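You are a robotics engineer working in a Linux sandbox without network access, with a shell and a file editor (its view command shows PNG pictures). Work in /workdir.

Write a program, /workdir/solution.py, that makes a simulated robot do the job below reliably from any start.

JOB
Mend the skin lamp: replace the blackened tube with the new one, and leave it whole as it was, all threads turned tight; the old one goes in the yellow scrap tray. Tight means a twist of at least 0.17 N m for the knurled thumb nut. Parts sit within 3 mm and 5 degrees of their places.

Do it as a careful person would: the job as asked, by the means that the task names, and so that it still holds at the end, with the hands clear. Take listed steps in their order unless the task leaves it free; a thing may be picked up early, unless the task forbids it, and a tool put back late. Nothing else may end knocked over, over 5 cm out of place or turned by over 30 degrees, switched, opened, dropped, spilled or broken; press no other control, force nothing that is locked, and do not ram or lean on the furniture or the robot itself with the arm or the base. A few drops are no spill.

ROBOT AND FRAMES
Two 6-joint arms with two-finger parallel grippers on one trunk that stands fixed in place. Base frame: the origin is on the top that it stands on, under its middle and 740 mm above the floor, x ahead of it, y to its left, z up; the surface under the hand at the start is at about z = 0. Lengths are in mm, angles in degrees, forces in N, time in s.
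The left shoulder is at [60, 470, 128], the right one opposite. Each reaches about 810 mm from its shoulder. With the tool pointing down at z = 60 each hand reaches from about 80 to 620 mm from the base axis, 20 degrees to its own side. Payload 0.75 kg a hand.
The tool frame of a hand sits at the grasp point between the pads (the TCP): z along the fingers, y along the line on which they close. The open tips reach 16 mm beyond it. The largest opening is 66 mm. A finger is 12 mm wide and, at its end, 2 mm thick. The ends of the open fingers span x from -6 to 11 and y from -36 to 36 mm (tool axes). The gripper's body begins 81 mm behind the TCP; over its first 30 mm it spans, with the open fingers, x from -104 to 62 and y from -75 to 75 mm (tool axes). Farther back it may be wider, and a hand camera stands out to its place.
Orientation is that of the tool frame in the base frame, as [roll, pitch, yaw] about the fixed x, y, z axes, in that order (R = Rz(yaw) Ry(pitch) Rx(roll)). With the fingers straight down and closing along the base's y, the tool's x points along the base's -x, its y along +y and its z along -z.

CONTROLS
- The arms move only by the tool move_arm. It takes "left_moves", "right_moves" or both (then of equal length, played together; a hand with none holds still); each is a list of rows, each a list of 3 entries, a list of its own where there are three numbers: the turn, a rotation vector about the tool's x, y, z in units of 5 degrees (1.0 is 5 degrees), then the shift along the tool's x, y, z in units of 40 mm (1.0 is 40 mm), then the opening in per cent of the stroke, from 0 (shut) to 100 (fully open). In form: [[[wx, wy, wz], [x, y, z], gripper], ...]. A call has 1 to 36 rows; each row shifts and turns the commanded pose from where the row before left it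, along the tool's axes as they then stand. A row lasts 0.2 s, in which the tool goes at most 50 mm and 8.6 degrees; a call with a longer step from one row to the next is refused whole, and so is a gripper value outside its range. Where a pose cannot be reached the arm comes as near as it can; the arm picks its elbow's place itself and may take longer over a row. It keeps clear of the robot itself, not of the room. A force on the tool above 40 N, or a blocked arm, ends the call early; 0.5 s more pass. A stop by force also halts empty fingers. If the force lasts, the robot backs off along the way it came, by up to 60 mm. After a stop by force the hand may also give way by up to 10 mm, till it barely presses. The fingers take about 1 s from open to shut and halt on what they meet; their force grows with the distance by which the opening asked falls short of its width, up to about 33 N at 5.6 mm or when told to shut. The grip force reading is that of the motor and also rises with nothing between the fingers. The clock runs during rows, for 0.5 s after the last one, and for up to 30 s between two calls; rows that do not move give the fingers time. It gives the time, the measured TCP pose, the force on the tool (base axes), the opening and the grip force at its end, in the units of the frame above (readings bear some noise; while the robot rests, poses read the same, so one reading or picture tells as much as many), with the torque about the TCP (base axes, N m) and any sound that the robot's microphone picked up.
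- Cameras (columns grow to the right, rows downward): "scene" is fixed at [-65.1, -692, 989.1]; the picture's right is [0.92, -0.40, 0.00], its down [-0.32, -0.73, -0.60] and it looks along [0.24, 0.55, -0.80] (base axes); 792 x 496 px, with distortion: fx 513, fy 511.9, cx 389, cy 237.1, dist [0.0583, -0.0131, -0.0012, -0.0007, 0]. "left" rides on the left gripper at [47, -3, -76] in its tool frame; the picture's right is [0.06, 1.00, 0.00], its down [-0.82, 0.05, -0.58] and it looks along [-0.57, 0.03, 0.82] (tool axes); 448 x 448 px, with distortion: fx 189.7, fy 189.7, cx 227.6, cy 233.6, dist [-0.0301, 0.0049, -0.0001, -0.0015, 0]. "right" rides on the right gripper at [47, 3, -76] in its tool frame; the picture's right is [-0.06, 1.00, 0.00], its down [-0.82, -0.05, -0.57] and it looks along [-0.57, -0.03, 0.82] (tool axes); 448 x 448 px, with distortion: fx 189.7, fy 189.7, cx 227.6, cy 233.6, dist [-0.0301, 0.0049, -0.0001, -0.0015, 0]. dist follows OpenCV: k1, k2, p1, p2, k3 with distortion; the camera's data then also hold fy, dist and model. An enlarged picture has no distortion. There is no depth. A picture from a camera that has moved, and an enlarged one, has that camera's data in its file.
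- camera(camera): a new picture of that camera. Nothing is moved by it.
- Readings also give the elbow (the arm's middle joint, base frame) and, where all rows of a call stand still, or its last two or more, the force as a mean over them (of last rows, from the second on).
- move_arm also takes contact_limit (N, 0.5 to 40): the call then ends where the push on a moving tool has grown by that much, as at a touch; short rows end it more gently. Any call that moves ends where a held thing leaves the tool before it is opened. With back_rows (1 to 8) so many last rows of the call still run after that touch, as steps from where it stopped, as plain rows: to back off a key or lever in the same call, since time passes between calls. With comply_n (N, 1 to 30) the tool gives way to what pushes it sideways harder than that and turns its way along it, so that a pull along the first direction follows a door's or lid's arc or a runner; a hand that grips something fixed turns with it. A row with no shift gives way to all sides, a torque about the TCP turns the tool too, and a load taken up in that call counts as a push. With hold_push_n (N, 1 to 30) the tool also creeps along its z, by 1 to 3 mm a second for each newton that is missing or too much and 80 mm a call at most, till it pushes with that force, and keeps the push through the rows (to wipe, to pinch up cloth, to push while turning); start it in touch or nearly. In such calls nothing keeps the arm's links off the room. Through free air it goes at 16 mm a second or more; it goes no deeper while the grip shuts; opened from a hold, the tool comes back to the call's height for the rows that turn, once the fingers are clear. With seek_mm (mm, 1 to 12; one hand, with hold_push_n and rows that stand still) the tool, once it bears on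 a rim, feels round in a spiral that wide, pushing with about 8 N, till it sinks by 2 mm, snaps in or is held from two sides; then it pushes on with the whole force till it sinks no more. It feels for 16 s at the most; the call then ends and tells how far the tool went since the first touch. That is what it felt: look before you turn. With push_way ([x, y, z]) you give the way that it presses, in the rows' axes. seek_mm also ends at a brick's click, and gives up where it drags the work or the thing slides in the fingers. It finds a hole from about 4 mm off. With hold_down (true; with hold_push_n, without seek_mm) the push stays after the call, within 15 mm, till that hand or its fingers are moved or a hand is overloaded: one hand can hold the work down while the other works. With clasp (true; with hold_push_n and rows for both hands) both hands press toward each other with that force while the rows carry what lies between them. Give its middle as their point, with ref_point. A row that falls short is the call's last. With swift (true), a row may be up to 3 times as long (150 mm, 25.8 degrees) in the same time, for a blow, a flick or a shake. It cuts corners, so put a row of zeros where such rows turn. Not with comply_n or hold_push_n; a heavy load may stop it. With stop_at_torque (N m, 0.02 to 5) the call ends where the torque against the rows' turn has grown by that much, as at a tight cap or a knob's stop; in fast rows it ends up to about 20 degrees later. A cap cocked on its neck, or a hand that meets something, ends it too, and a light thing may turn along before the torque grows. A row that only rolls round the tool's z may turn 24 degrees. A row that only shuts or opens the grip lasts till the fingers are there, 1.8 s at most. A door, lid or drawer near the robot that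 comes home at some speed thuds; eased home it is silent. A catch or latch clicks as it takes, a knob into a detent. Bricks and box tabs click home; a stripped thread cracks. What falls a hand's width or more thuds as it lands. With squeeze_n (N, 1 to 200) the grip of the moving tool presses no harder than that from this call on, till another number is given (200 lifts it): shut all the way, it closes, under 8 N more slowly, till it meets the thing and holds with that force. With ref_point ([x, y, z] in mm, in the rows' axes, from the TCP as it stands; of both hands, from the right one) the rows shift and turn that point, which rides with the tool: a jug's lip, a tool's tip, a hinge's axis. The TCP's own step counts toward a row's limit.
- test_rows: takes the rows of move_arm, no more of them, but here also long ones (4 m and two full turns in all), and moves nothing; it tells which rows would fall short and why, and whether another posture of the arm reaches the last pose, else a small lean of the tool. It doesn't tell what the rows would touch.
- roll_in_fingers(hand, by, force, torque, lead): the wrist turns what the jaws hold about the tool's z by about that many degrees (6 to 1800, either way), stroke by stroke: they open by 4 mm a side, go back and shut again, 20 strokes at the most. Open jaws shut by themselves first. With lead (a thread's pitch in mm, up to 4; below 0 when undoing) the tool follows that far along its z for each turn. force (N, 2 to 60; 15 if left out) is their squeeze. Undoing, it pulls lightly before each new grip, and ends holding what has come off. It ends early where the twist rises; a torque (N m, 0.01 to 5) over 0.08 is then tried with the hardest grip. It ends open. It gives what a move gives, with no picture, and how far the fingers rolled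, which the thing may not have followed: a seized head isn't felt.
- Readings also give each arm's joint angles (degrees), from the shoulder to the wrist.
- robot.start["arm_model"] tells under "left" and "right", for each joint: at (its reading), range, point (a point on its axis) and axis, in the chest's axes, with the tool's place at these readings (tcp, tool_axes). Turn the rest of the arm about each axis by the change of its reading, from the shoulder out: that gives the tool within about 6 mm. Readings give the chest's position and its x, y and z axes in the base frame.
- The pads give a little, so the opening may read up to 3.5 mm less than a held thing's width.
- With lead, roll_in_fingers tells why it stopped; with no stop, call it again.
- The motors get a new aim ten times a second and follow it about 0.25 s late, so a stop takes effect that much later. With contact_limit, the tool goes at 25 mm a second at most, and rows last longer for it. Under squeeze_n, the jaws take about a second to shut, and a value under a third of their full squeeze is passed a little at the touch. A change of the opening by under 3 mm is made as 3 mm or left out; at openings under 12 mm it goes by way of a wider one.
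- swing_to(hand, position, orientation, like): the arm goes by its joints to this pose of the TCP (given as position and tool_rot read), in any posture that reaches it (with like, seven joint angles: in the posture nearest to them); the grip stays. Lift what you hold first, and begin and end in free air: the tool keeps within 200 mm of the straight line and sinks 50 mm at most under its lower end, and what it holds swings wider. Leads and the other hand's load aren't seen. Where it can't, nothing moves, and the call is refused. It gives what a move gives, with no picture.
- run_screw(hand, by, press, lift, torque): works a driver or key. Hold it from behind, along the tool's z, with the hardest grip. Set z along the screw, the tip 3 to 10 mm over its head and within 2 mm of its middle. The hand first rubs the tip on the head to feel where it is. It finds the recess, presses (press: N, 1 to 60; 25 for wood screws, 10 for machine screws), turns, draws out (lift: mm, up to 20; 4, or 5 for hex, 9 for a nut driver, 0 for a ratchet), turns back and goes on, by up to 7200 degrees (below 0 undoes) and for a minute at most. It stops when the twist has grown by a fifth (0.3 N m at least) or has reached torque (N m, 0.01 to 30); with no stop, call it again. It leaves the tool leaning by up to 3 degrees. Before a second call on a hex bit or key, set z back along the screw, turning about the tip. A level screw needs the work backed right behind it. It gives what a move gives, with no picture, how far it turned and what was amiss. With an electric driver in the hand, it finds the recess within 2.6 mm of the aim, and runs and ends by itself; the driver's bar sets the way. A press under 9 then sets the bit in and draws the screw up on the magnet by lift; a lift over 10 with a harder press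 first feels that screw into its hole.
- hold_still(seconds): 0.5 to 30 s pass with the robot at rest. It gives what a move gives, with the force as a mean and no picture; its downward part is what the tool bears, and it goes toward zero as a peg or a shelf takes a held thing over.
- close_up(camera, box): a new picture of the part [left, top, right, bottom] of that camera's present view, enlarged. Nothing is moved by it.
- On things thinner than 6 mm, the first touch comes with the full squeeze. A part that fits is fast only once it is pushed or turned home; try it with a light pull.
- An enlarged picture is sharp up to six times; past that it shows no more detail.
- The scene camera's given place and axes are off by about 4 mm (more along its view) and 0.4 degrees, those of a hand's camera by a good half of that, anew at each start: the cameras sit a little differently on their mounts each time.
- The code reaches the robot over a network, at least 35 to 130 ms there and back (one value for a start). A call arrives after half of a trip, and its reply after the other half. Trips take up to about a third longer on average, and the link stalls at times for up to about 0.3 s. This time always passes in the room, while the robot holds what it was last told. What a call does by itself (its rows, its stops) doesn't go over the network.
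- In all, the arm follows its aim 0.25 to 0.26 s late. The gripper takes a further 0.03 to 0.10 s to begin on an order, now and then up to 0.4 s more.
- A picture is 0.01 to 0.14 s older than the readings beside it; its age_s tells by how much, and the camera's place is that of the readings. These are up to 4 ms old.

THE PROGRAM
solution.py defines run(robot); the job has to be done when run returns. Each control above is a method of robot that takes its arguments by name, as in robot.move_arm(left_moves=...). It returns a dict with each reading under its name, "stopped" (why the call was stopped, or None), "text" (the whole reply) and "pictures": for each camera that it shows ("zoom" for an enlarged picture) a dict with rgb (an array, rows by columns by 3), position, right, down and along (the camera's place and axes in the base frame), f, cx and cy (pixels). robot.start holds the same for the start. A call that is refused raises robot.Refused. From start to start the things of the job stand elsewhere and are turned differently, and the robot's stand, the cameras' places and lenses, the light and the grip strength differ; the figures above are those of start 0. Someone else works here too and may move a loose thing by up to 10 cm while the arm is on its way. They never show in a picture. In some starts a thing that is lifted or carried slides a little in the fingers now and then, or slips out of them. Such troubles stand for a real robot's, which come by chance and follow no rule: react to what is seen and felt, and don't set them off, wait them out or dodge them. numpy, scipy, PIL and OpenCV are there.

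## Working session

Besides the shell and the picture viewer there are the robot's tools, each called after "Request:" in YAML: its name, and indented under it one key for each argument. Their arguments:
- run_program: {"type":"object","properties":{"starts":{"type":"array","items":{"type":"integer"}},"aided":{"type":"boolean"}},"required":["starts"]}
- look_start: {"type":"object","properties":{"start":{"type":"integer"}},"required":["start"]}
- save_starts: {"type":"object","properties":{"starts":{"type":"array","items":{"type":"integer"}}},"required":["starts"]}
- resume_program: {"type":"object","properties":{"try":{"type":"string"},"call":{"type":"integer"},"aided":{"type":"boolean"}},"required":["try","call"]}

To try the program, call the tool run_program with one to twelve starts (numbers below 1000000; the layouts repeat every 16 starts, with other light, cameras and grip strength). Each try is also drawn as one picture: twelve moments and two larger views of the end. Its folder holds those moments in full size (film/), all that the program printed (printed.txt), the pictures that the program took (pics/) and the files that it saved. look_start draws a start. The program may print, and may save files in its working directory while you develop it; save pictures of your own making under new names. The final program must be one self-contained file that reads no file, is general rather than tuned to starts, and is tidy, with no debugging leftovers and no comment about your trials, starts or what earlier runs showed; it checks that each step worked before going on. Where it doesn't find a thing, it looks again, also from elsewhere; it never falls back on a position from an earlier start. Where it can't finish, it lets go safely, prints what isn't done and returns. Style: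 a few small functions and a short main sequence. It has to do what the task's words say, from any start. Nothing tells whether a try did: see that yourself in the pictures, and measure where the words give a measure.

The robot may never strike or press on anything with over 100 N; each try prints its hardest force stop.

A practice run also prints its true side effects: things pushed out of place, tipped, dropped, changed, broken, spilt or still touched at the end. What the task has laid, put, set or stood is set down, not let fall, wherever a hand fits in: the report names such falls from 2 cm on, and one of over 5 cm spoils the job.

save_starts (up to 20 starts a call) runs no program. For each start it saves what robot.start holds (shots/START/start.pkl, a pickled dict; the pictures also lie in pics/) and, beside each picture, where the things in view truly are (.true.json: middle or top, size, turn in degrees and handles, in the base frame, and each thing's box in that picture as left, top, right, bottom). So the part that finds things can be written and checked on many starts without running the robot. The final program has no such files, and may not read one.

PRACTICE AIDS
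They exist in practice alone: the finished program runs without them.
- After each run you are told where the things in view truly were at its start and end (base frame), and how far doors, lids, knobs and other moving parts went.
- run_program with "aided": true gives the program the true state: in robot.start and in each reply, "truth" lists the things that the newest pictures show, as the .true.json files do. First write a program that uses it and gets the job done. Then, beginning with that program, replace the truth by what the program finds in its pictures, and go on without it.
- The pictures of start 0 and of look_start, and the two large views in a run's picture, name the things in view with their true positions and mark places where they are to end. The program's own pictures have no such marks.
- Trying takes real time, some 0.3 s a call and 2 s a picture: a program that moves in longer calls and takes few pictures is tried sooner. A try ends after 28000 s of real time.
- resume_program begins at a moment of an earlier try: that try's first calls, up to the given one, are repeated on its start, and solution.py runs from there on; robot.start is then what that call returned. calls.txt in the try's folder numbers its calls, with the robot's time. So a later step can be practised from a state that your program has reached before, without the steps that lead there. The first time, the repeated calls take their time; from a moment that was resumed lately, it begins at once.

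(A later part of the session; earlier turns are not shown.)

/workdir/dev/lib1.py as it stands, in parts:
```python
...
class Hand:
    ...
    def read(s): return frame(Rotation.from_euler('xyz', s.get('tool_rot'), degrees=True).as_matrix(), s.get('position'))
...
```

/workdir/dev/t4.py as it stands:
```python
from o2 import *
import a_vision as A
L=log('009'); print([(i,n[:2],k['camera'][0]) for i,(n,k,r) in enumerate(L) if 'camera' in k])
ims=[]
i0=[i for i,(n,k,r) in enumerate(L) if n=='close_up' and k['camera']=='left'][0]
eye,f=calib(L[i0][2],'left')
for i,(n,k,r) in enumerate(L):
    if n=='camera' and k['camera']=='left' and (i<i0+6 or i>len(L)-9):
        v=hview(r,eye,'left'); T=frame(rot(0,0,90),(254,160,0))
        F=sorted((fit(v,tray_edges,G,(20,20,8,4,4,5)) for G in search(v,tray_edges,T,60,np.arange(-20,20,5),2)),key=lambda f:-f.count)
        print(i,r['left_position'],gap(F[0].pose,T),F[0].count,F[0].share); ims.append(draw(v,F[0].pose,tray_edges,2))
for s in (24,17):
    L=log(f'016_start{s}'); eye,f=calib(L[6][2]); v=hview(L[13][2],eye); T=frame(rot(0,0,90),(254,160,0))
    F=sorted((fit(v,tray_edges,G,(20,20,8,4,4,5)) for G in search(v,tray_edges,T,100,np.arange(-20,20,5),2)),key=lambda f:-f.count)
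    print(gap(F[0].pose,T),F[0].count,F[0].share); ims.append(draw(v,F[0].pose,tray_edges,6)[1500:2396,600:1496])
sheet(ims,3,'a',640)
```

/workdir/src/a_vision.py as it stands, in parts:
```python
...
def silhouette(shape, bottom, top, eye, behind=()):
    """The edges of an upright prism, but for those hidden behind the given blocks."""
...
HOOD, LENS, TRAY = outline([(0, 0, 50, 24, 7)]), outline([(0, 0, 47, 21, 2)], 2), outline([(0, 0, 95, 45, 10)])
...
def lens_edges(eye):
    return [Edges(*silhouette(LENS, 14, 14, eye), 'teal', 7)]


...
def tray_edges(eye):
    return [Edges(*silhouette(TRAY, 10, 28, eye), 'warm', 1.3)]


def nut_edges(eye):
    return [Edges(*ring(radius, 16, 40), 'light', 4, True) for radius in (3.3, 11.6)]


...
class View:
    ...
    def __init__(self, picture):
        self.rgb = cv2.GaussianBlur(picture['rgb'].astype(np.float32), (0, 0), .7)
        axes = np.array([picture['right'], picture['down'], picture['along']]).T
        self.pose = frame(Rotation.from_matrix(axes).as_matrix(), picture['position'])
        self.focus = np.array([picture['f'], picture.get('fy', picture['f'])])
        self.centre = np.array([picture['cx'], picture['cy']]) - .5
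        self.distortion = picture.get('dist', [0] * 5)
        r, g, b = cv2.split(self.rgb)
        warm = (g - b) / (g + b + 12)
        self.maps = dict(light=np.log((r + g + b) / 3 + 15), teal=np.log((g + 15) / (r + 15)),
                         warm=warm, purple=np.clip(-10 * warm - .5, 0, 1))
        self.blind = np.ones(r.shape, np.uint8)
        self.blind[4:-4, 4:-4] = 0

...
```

View /workdir/v/a.png

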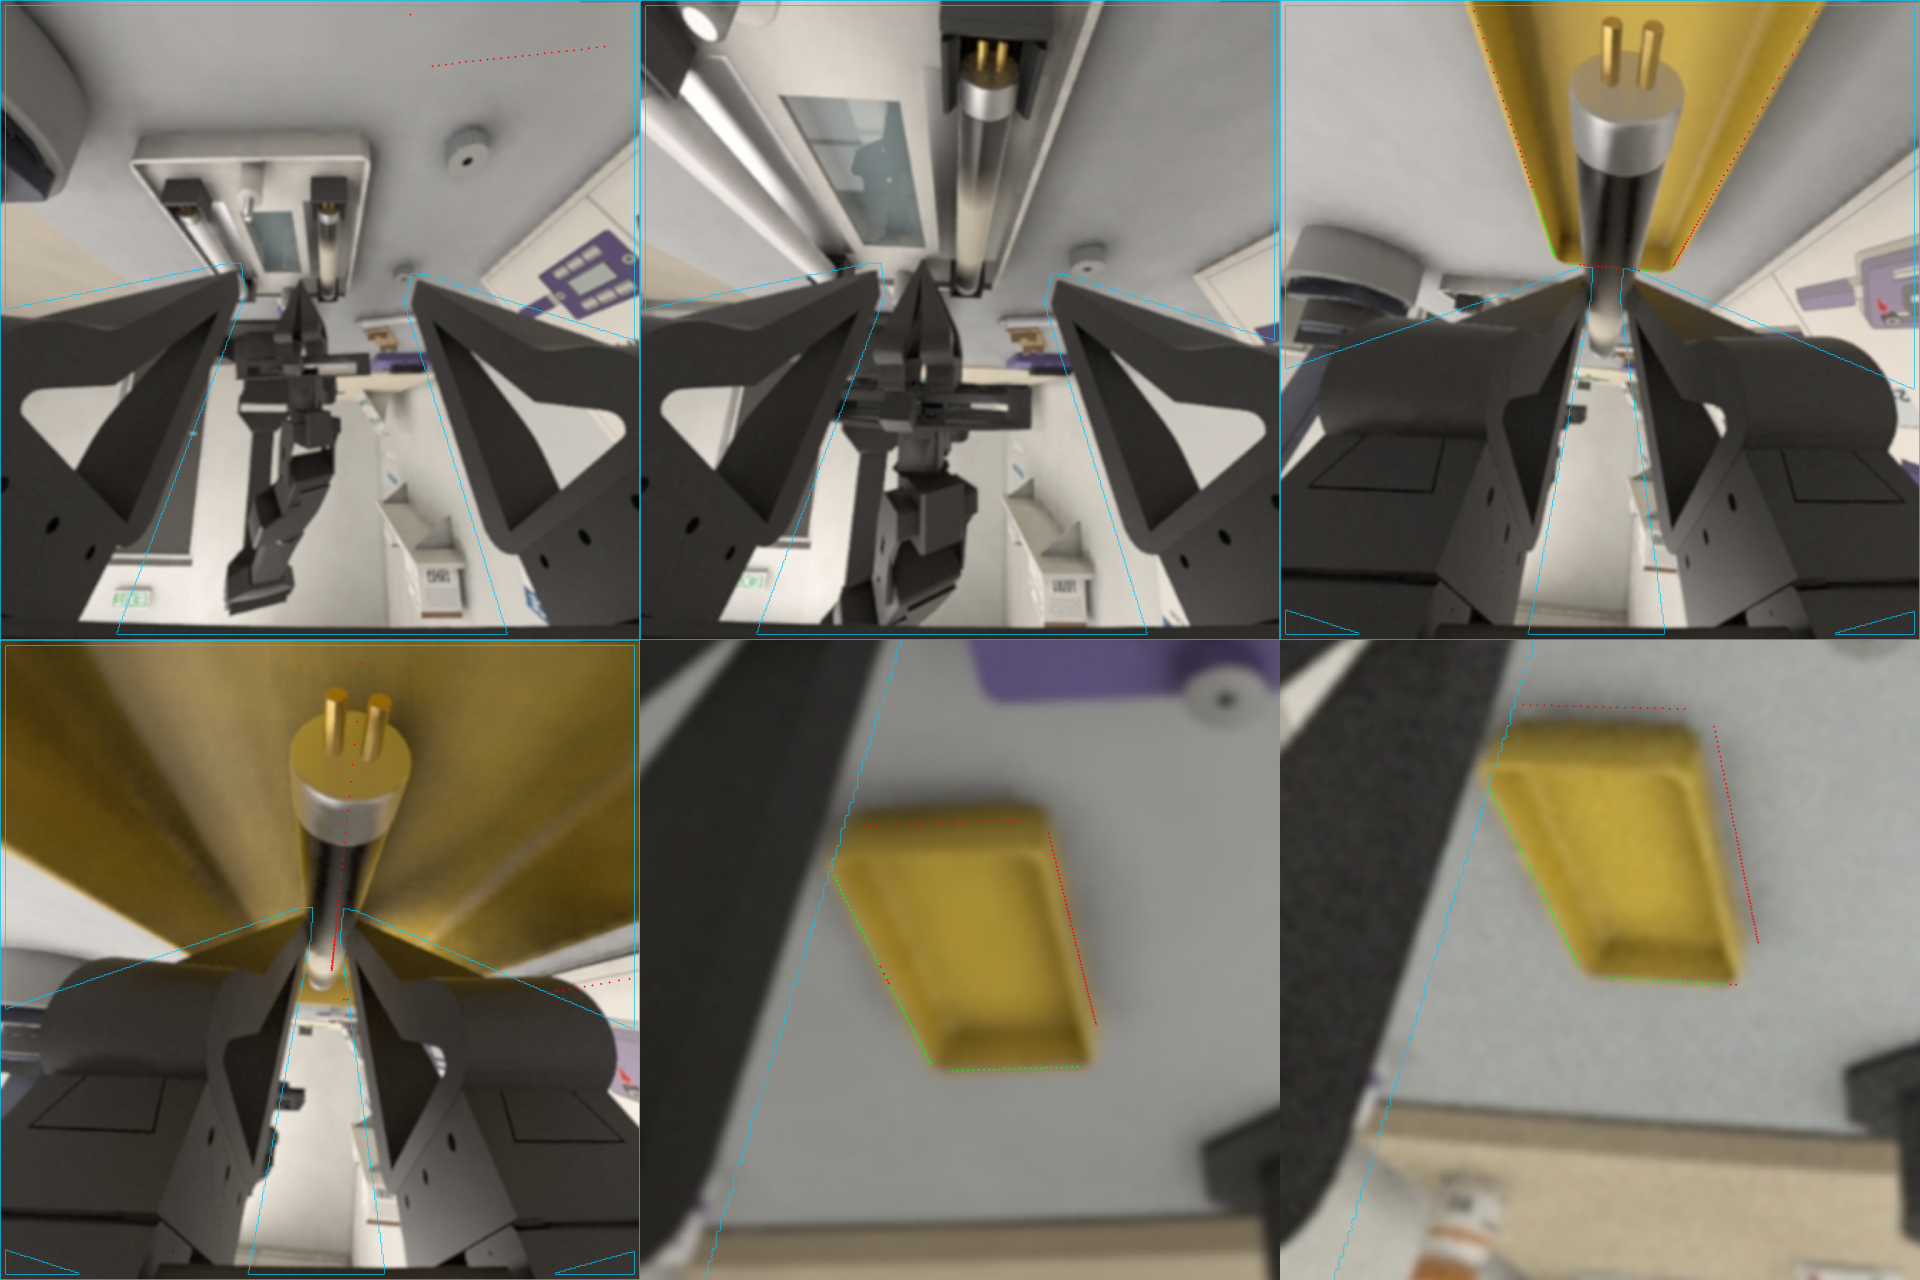

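```bash
cd /workdir/dev && python - <<'E'
import re
s=open('../src/a_vision.py').read()
s=s.replace("silhouette(LENS, 14, 14, eye), 'teal', 7)","silhouette(LENS, 14, 14, eye), 'light', -2.5)")
s=s.replace("silhouette(TRAY, 10, 28, eye), 'warm', 1.3)","silhouette(TRAY, 2, 28, eye), 'warm', 3)")
s=s.replace("for radius in (3.3, 11.6)","for radius in (3.35, 11.95)")
s=s.replace("""dict(light=np.log((r + g + b) / 3 + 15), teal=np.log((g + 15) / (r + 15)),
                         warm=warm, purple=np.clip(-10 * warm - .5, 0, 1))""","""dict(light=np.log((r + g + b) / 3 + 15), warm=warm, purple=np.clip(-10 * warm - .5, 0, 1))""")
open('../src/a_vision.py','w').write(s)
E
python t4.py; cp ../v/a.png ../v/b.png; python t3.py; echo; cut -c1-260 ../runs/011_start10/printed.txt | head -30; cut -c1-220 ../runs/014_start10/printed.txt | grep -v truth| tail -32; cat ../runs/015_start10/printed.txt | head -20
```

```text
[(1, 'ca', 'r'), (3, 'ca', 'r'), (6, 'ca', 'r'), (15, 'cl', 'l'), (17, 'ca', 'l'), (19, 'ca', 'l'), (24, 'ca', 'l'), (28, 'ca', 's'), (31, 'ca', 'l'), (33, 'ca', 'l'), (35, 'ca', 'l'), (37, 'ca', 'l'), (39, 'ca', 'l'), (41, 'ca', 'l'), (43, 'ca', 'l'), (45, 'ca', 'l'), (47, 'ca', 'l'), (49, 'ca', 'l'), (53, 'ca', 'l'), (56, 'ca', 'l')]
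17 [182.5, -6.3, 146.6] [-12. -60.   0.   0.   0.  10.] 0 0.0
19 [185.2, -111.1, 93.4] [-60. -60.   0.   0.   0. -20.] 0 0.0
53 [260.0, 167.7, 103.2] [ 7.97 -6.09  4.2  -2.06  0.24  4.03] 101 0.8782608695652174
56 [262.2, 170.9, 25.7] [ 67.19 -37.72   0.6    0.07   0.12   3.71] 17 0.288135593220339
[ 6.6  23.74 -0.15  2.13 -1.38  0.67] 160 0.9696969696969697
[ -1.95  -5.06 -28.5   -1.46   4.35   0.19] 147 0.901840490797546
012 21 [56, 8, 6, 4] [ 271.79 -200.81    0.82] [ 1.    1.06 40.09] [ 0.2   0.09 -0.  ]
012 23 [53, 6, 6, 4] [ 272.05 -200.98    0.29] [ 3.62  0.39 39.63] [0.25 0.16 0.  ]
012 18 [44, 15, 15, 13] [ 272.84 -204.33   -1.58] [  61.32 -137.31  112.11] [ 0.1  -0.04  0.  ]
012 29 [45, 11, 9, 7] [ 268.78 -204.33   62.93] [ 1.72 -0.2  16.53] [0.01 0.73 0.  ]
012 41 [54, 9, 9, 8] [ 157.43 -203.6    44.91] [ 1.74 -0.03 16.47] [ 0.75  0.51 -0.  ]
012 39 [41, 18, 17, 16] [ 157.12 -205.23   61.65] [ 2.48  0.01 15.44] [0.28 0.07 0.  ]
013 3 [52, 10, 7, 5] [ 135.52 -211.69   88.06] [ 1.73 -0.15 16.63] [ 0.6  -0.53 -0.  ]
016_start24 17 [68, 11, 11, 10] [ 133.21 -210.25   46.64] [ 1.89 -1.99 53.89] [ 0.59 -0.54 -0.  ]
016_start17 17 [61, 16, 12, 12] [ 133.25 -226.16   46.03] [-2.24 -2.78 54.56] [-0.16  0.81 -0.  ]
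016_start22 17 [72, 12, 9, 8] [ 134.25 -219.69   45.9 ] [ 1.52 -2.01 56.59] [-0.29  0.45  0.  ]
012 2 [-0.17 -1.1  -0.54 -0.01 -0.    0.14] 127 0.93
012 6 [ 0.65 -1.18 -1.03 -0.   -0.   -0.26] 82 0.6
012 10 [ 0.28 -1.12 -1.5  -0.   -0.   -0.09] 79 0.58
012 15 [ 0.47 -0.84  0.35 -0.   -0.    0.81] 72 0.53
012 9 [ 0.44 -1.27 -1.16 -0.   -0.   -0.09] 93 0.68
012 18 [-1.41 -0.05 -1.23 -0.   -0.    1.09] 79 0.58
009 1 [ 0.95 -7.14 -0.28  0.42  0.02 -0.99] 438 [0.88, 0.44, 0.58, 0.36]
010 5 [-6.03  2.75  0.71  0.36  0.14  0.51] 390 [0.76, 0.26, 0.32, 0.29]
010 32 [-1.22 -0.29 -0.29  0.39 -0.42  0.13] 298 [0.74, 0.59, 0.42, 0.36]
011 4 [ 0.05 -0.36 -0.39 -0.08 -0.31 -0.6 ] 234 [0.77, 0.53, 0.4, 0.25]
011 18 [-0.19  0.42 -0.42 -0.08 -0.15 -0.42] 303 [0.85, 0.54, 0.33, 0.05]
16 [-0.31  0.66 -0.76  0.58] 0.6; 17 [-0.05 -0.53 -0.5   0.36] 0.44; 18 [-0.39  0.45 -1.52  0.1 ] 0.75; 21 [-0.13  1.11 -1.16 -0.11] 0.79; 22 [ 0.26  1.29 -0.92 -0.35] 0.6; 23 [-0.54  2.11 -1.35  0.09] 0.75; 24 [ 0.08  1.61 -0.48 -0.31] 0.51; 25 [-0.19  1.52 -1.25 -0.1 ] 0.77; 27 [-0.12  0.59 -0.95  0.45] 0.67; 28 [-0.12  1.94 -0.79 -0.35] 0.71; 30 [-0.27  0.69 -0.98 -0.34] 0.65; 31 [-0.47  1.26 -1.19 -0.16] 0.71; 
  exact 3 [ 0.08  0.44 -0.28 -0.26  0.07 -0.12]
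  loc right [ 0.32  7.83  0.78  1.31 -3.1   3.95] 234 0.77
  exact 1 [-0.02  0.21  0.18  0.25  0.02  0.04]
   truth [('new tube', [180.0, -133.0, 50.0], -89.0, 94), ('skin lamp body', [132.0, -203.0, 28.0], -89.0, 0)]
#7 touch 354.5 [ 181.9 -137.5   39. ] F [-0.5, 2.8, 1.7] M [0.1, -0.18, 0.08] w 14.3 32.6 stopped in row 14 (right hand): the force on the tool changed by as much as was asked; the commanded pose now lies on the row's line, as far along as the tool got ["stopp
[ 0.88  0.11 -0.22  0.35  0.02  0.05]
   truth [('new tube', [181.0, -133.0, 30.0], -89.0, 94), ('skin lamp body', [132.0, -203.0, 28.0], -89.0, 0)]
#9 push 356.7 [ 182.  -137.5   39. ] F [-0.7, 0.0, 10.2] M [-0.27, -0.02, 0.04] w 14.3 33.1 None []
[ 0.98  0.11 -0.22  0.65  0.12  0.06]
   truth [('new tube', [181.0, -133.0, 30.0], -89.0, 94), ('skin lamp body', [132.0, -203.0, 28.0], -89.0, 0)]
#11 push 358.9 [ 182.1 -137.6   38.8] F [-1.2, -4.9, 21.1] M [-0.14, -0.04, 0.04] w 14.3 33.3 None ['heard: snap']
[ 1.08  0.01 -0.42  0.85  0.13  0.07]
   truth [('new tube', [181.0, -133.0, 30.0], -89.0, 94), ('skin lamp body', [132.0, -203.0, 28.0], -89.0, 0)]
#13 push 361.1 [ 182.5 -137.3   37.8] F [-1.9, -5.8, 28.5] M [-0.39, 0.02, 0.09] w 14.3 33.3 None []
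[ 1.48  0.31 -1.42  1.25  0.04  0.09]
   truth [('new tube', [181.0, -133.0, 30.0], -89.0, 94), ('skin lamp body', [132.0, -202.0, 28.0], -89.0, 0)]
#15 open 362.1 [ 181.2 -137.4   30.7] F [-1.0, -1.7, 13.8] M [-0.17, 0.01, -0.04] w 25.9 0.0 None []
   truth [('new tube', [181.0, -134.0, 30.0], -89.0, 94), ('skin lamp body', [132.0, -202.0, 28.0], -89.0, 0)]
   truth [('white tube', [81.0, -136.0, 30.0], -89.0, 0), ('new tube', [181.0, -134.0, 30.0], -89.0, 94), ('blackened tube', [253.0, 159.0, 12.0], -92.0, 39), ('skin lamp body', [132.0, -202.0, 28.0], -89.0, 0), ('tube packing rest', [306.0, -488.0, 10.0], -66
  loc right [-5.22 -6.05  1.11 -4.59  0.36  3.28] 450 0.86
  loc right [-4.98 -5.84  1.29 -4.69  0.41  3.24] 444 0.85
  exact 2 [ 1.02 -0.54 -0.71  0.    0.08 -0.05]
  loc right [-4.31 -4.02  0.48 -4.58  0.19  3.75] 316 0.81
  exact 1 [-0.41 -0.22  0.58  0.02 -0.06 -0.05]
#29 hood 378.6 [ 418.9 -698.1   43.7] F [-3.9, 3.5, 1.6] M [-0.47, -0.53, -0.06] w 47.2 32.9 None []
   truth [('lamp front cover', [410.0, -695.0, 86.0], 179.0, 2)]
   truth [('lamp front cover', [149.0, -271.0, 106.0], -90.0, 5), ('skin lamp body', [132.0, -202.0, 28.0], -89.0, 0)]
   truth [('lamp front cover', [121.0, -217.0, 99.0], -91.0, 3), ('skin lamp body', [132.0, -202.0, 28.0], -89.0, 0)]
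  exact 2 [ 0.02 -0.23 -1.18 -0.16 -0.22  0.07]
   truth [('lamp front cover', [131.0, -138.0, 92.0], -90.0, 1), ('skin lamp body', [132.0, -202.0, 28.0], -89.0, 0)]
  loc right [-0.7   7.77  0.96  1.45 -3.52  3.61] 127 0.67
  exact 1 [0.16 0.16 0.16 0.21 0.07 0.38]
  loc right [-0.38  7.77  0.54  1.28 -3.48  3.58] 139 0.76
off [0.48 0.17 2.74 0.04 0.11 0.35]
#10 stud 467.6 [ 133.5 -219.5   71.8] F [0.6, 2.2, 0.6] M [0.16, -0.1, 0.0] w 23.4 12.8 stopped in row 3 (right hand): the force on the tool changed by as muc []
off [ 0.18 -0.33 -0.16  0.14  0.11  0.36]
#12 seek 472.3 [ 133.  -218.8   62.6] F [0.7, 1.2, 3.0] M [-0.13, -0.07, 0.09] w 23.4 13.0 stopped in row 8 (right hand): it sank and bears again, or is held fro ['the right tool went since the first touch: [-1.0, 0.7, -
off [-0.32  0.37 -9.36  0.36  0.33 -0.13]
[ 70.6  -8.4   0.  133.4   4.   57.1 -19.9]
#14 turn 475.3 [ 132.5 -218.6   62.4] F [0.4, 0.1, 5.3] M [-0.27, 0.08, 0.07] w 23.4 12.8  []
164.5
#18 grip 481.2 [ 132.1 -217.9   62.2] F [-1.1, -2.3, 0.2] M [0.17, 0.03, -0.06] w 23.4 16.0  []
#19 turn 487.6 [ 132.7 -219.    61.6] F [0.7, 0.8, 2.7] M [-0.18, 0.02, 0.02] w 23.1 15.4  []
164.6
#23 grip 493.1 [ 132.9 -217.8   61.5] F [-0.8, -2.2, 1.2] M [0.16, 0.05, -0.05] w 23.4 16.1  []
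#24 turn 498.6 [ 132.6 -218.4   61.4] F [-1.1, -2.4, -0.2] M [0.07, -0.05, 0.04] w 23.1 15.0  []
164.4
#28 grip 504.3 [ 132.6 -218.6   61.5] F [-0.4, 2.0, -0.1] M [0.14, -0.13, 0.05] w 23.4 16.4  []
#29 turn 510.3 [ 132.3 -219.2   61.3] F [-0.9, -3.8, 0.2] M [0.29, -0.09, 0.03] w 23.1 15.2  []
164.5
#33 grip 516.0 [ 131.9 -218.9   61.6] F [0.5, 3.2, 1.8] M [-0.23, 0.18, -0.05] w 23.4 12.5  []
#34 turn 523.2 [ 131.  -219.5   61.4] F [-1.6, -1.2, 4.6] M [0.04, -0.16, 0.12] w 23.4 16.0  []
164.0
#38 grip 529.1 [ 131.5 -218.2   61.4] F [-2.9, -2.7, -0.1] M [0.22, -0.27, 0.0] w 23.4 12.4  []
#39 turn 536.7 [ 131.5 -219.3   61.4] F [-2.5, -5.7, 3.5] M [0.35, -0.2, 0.1] w 23.4 12.8  []
163.9
#43 grip 542.4 [ 132.  -218.4   61.7] F [-1.3, -1.4, 2.3] M [0.1, 0.06, -0.03] w 23.4 12.4  []
#44 turn 550.4 [ 131.9 -219.3   61.4] F [-1.0, -1.9, 2.2] M [0.35, -0.15, 0.1] w 23.4 12.8  []
163.9
#48 grip 556.0 [ 131.4 -218.8   61.6] F [0.7, 2.4, 1.3] M [-0.18, 0.19, -0.1] w 23.4 13.1  []
#49 turn 557.7 [ 130.  -218.    61.5] F [-0.2, -2.2, -0.3] M [0.19, -0.18, -0.08] w 23.4 13.3 stopped in row 4 (right hand): the torque grew by the amount asked; th []
-115.8
  exact 2 [ 0.1   0.2   0.3  -0.09 -0.01 -0.1 ]
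-116.8 [ 0.31 -0.07 -0.04] [-2.2 -1.6  5.9] 23.1 [-92.0, -170.0] [] None
-115.1 [-0.18 -0.03  0.42] [-0.2  1.   6.9] 23.1 [-92.0, -172.0] [] None
-111.5 [-0.28  0.08  0.4 ] [0.5 1.1 6.5] 23.1 [-92.0, -175.0] [] None
-107.7 [-0.28  0.05  0.47] [2.5 3.6 7.5] 23.1 [-92.0, -178.0] [] None
-104.0 [-0.28  0.09  0.52] [3.  4.4 8.5] 23.1 [-92.0, 180.0] [] None
-99.8 [-0.3   0.04  0.59] [2.4 2.  8.8] 23.1 [-92.0, 178.0] [] None
-95.9 [-0.25 -0.08  0.53] [-0.5 -1.   6.8] 23.4 [-92.0, 177.0] [] None
-90.6 [-0.25  0.17  0.34] [0.5 1.4 4.6] 23.8 [-92.0, 177.0] [] None
-87.0 [-0.29 -0.07  0.46] [-1.  -2.5  6. ] 23.8 [-92.0, 177.0] [] None
-82.0 [-0.11  0.12  0.2 ] [1.5 2.3 5.2] 23.8 [-92.0, 177.0] [] None
-78.0 [-0.22  0.08  0.24] [0.5 3.5 5.9] 23.4 [-92.0, 177.0] [] None
-68.8 [-0.03 -0.02  0.3 ] [-0.3 -0.2  4.2] 23.1 [-92.0, 176.0] [] None
-59.1 [ 0.3  -0.05  0.39] [-1.4 -3.8  3.7] 23.1 [-97.0, 171.0] [] None
-49.6 [ 0.24 -0.06  0.42] [ 0.  -0.4  2.3] 23.4 [-101.0, 167.0] [] None
-38.9 [ 0.12 -0.13  0.33] [-0.6 -1.   1.9] 23.8 [-101.0, 167.0] [] None
-27.1 [-0.01 -0.04  0.07] [-0.8  0.4  3.2] 23.1 [-101.0, 167.0] [] None
-19.7 [ 0.22 -0.16  0.52] [0.3 0.9 3.7] 23.1 [-101.0, 167.0] [] None
back
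-20.0 [ 0.08 -0.32 -0.06] [-1.  -2.1  4.5] 22.8 [-101.0, 166.0] [] None
```

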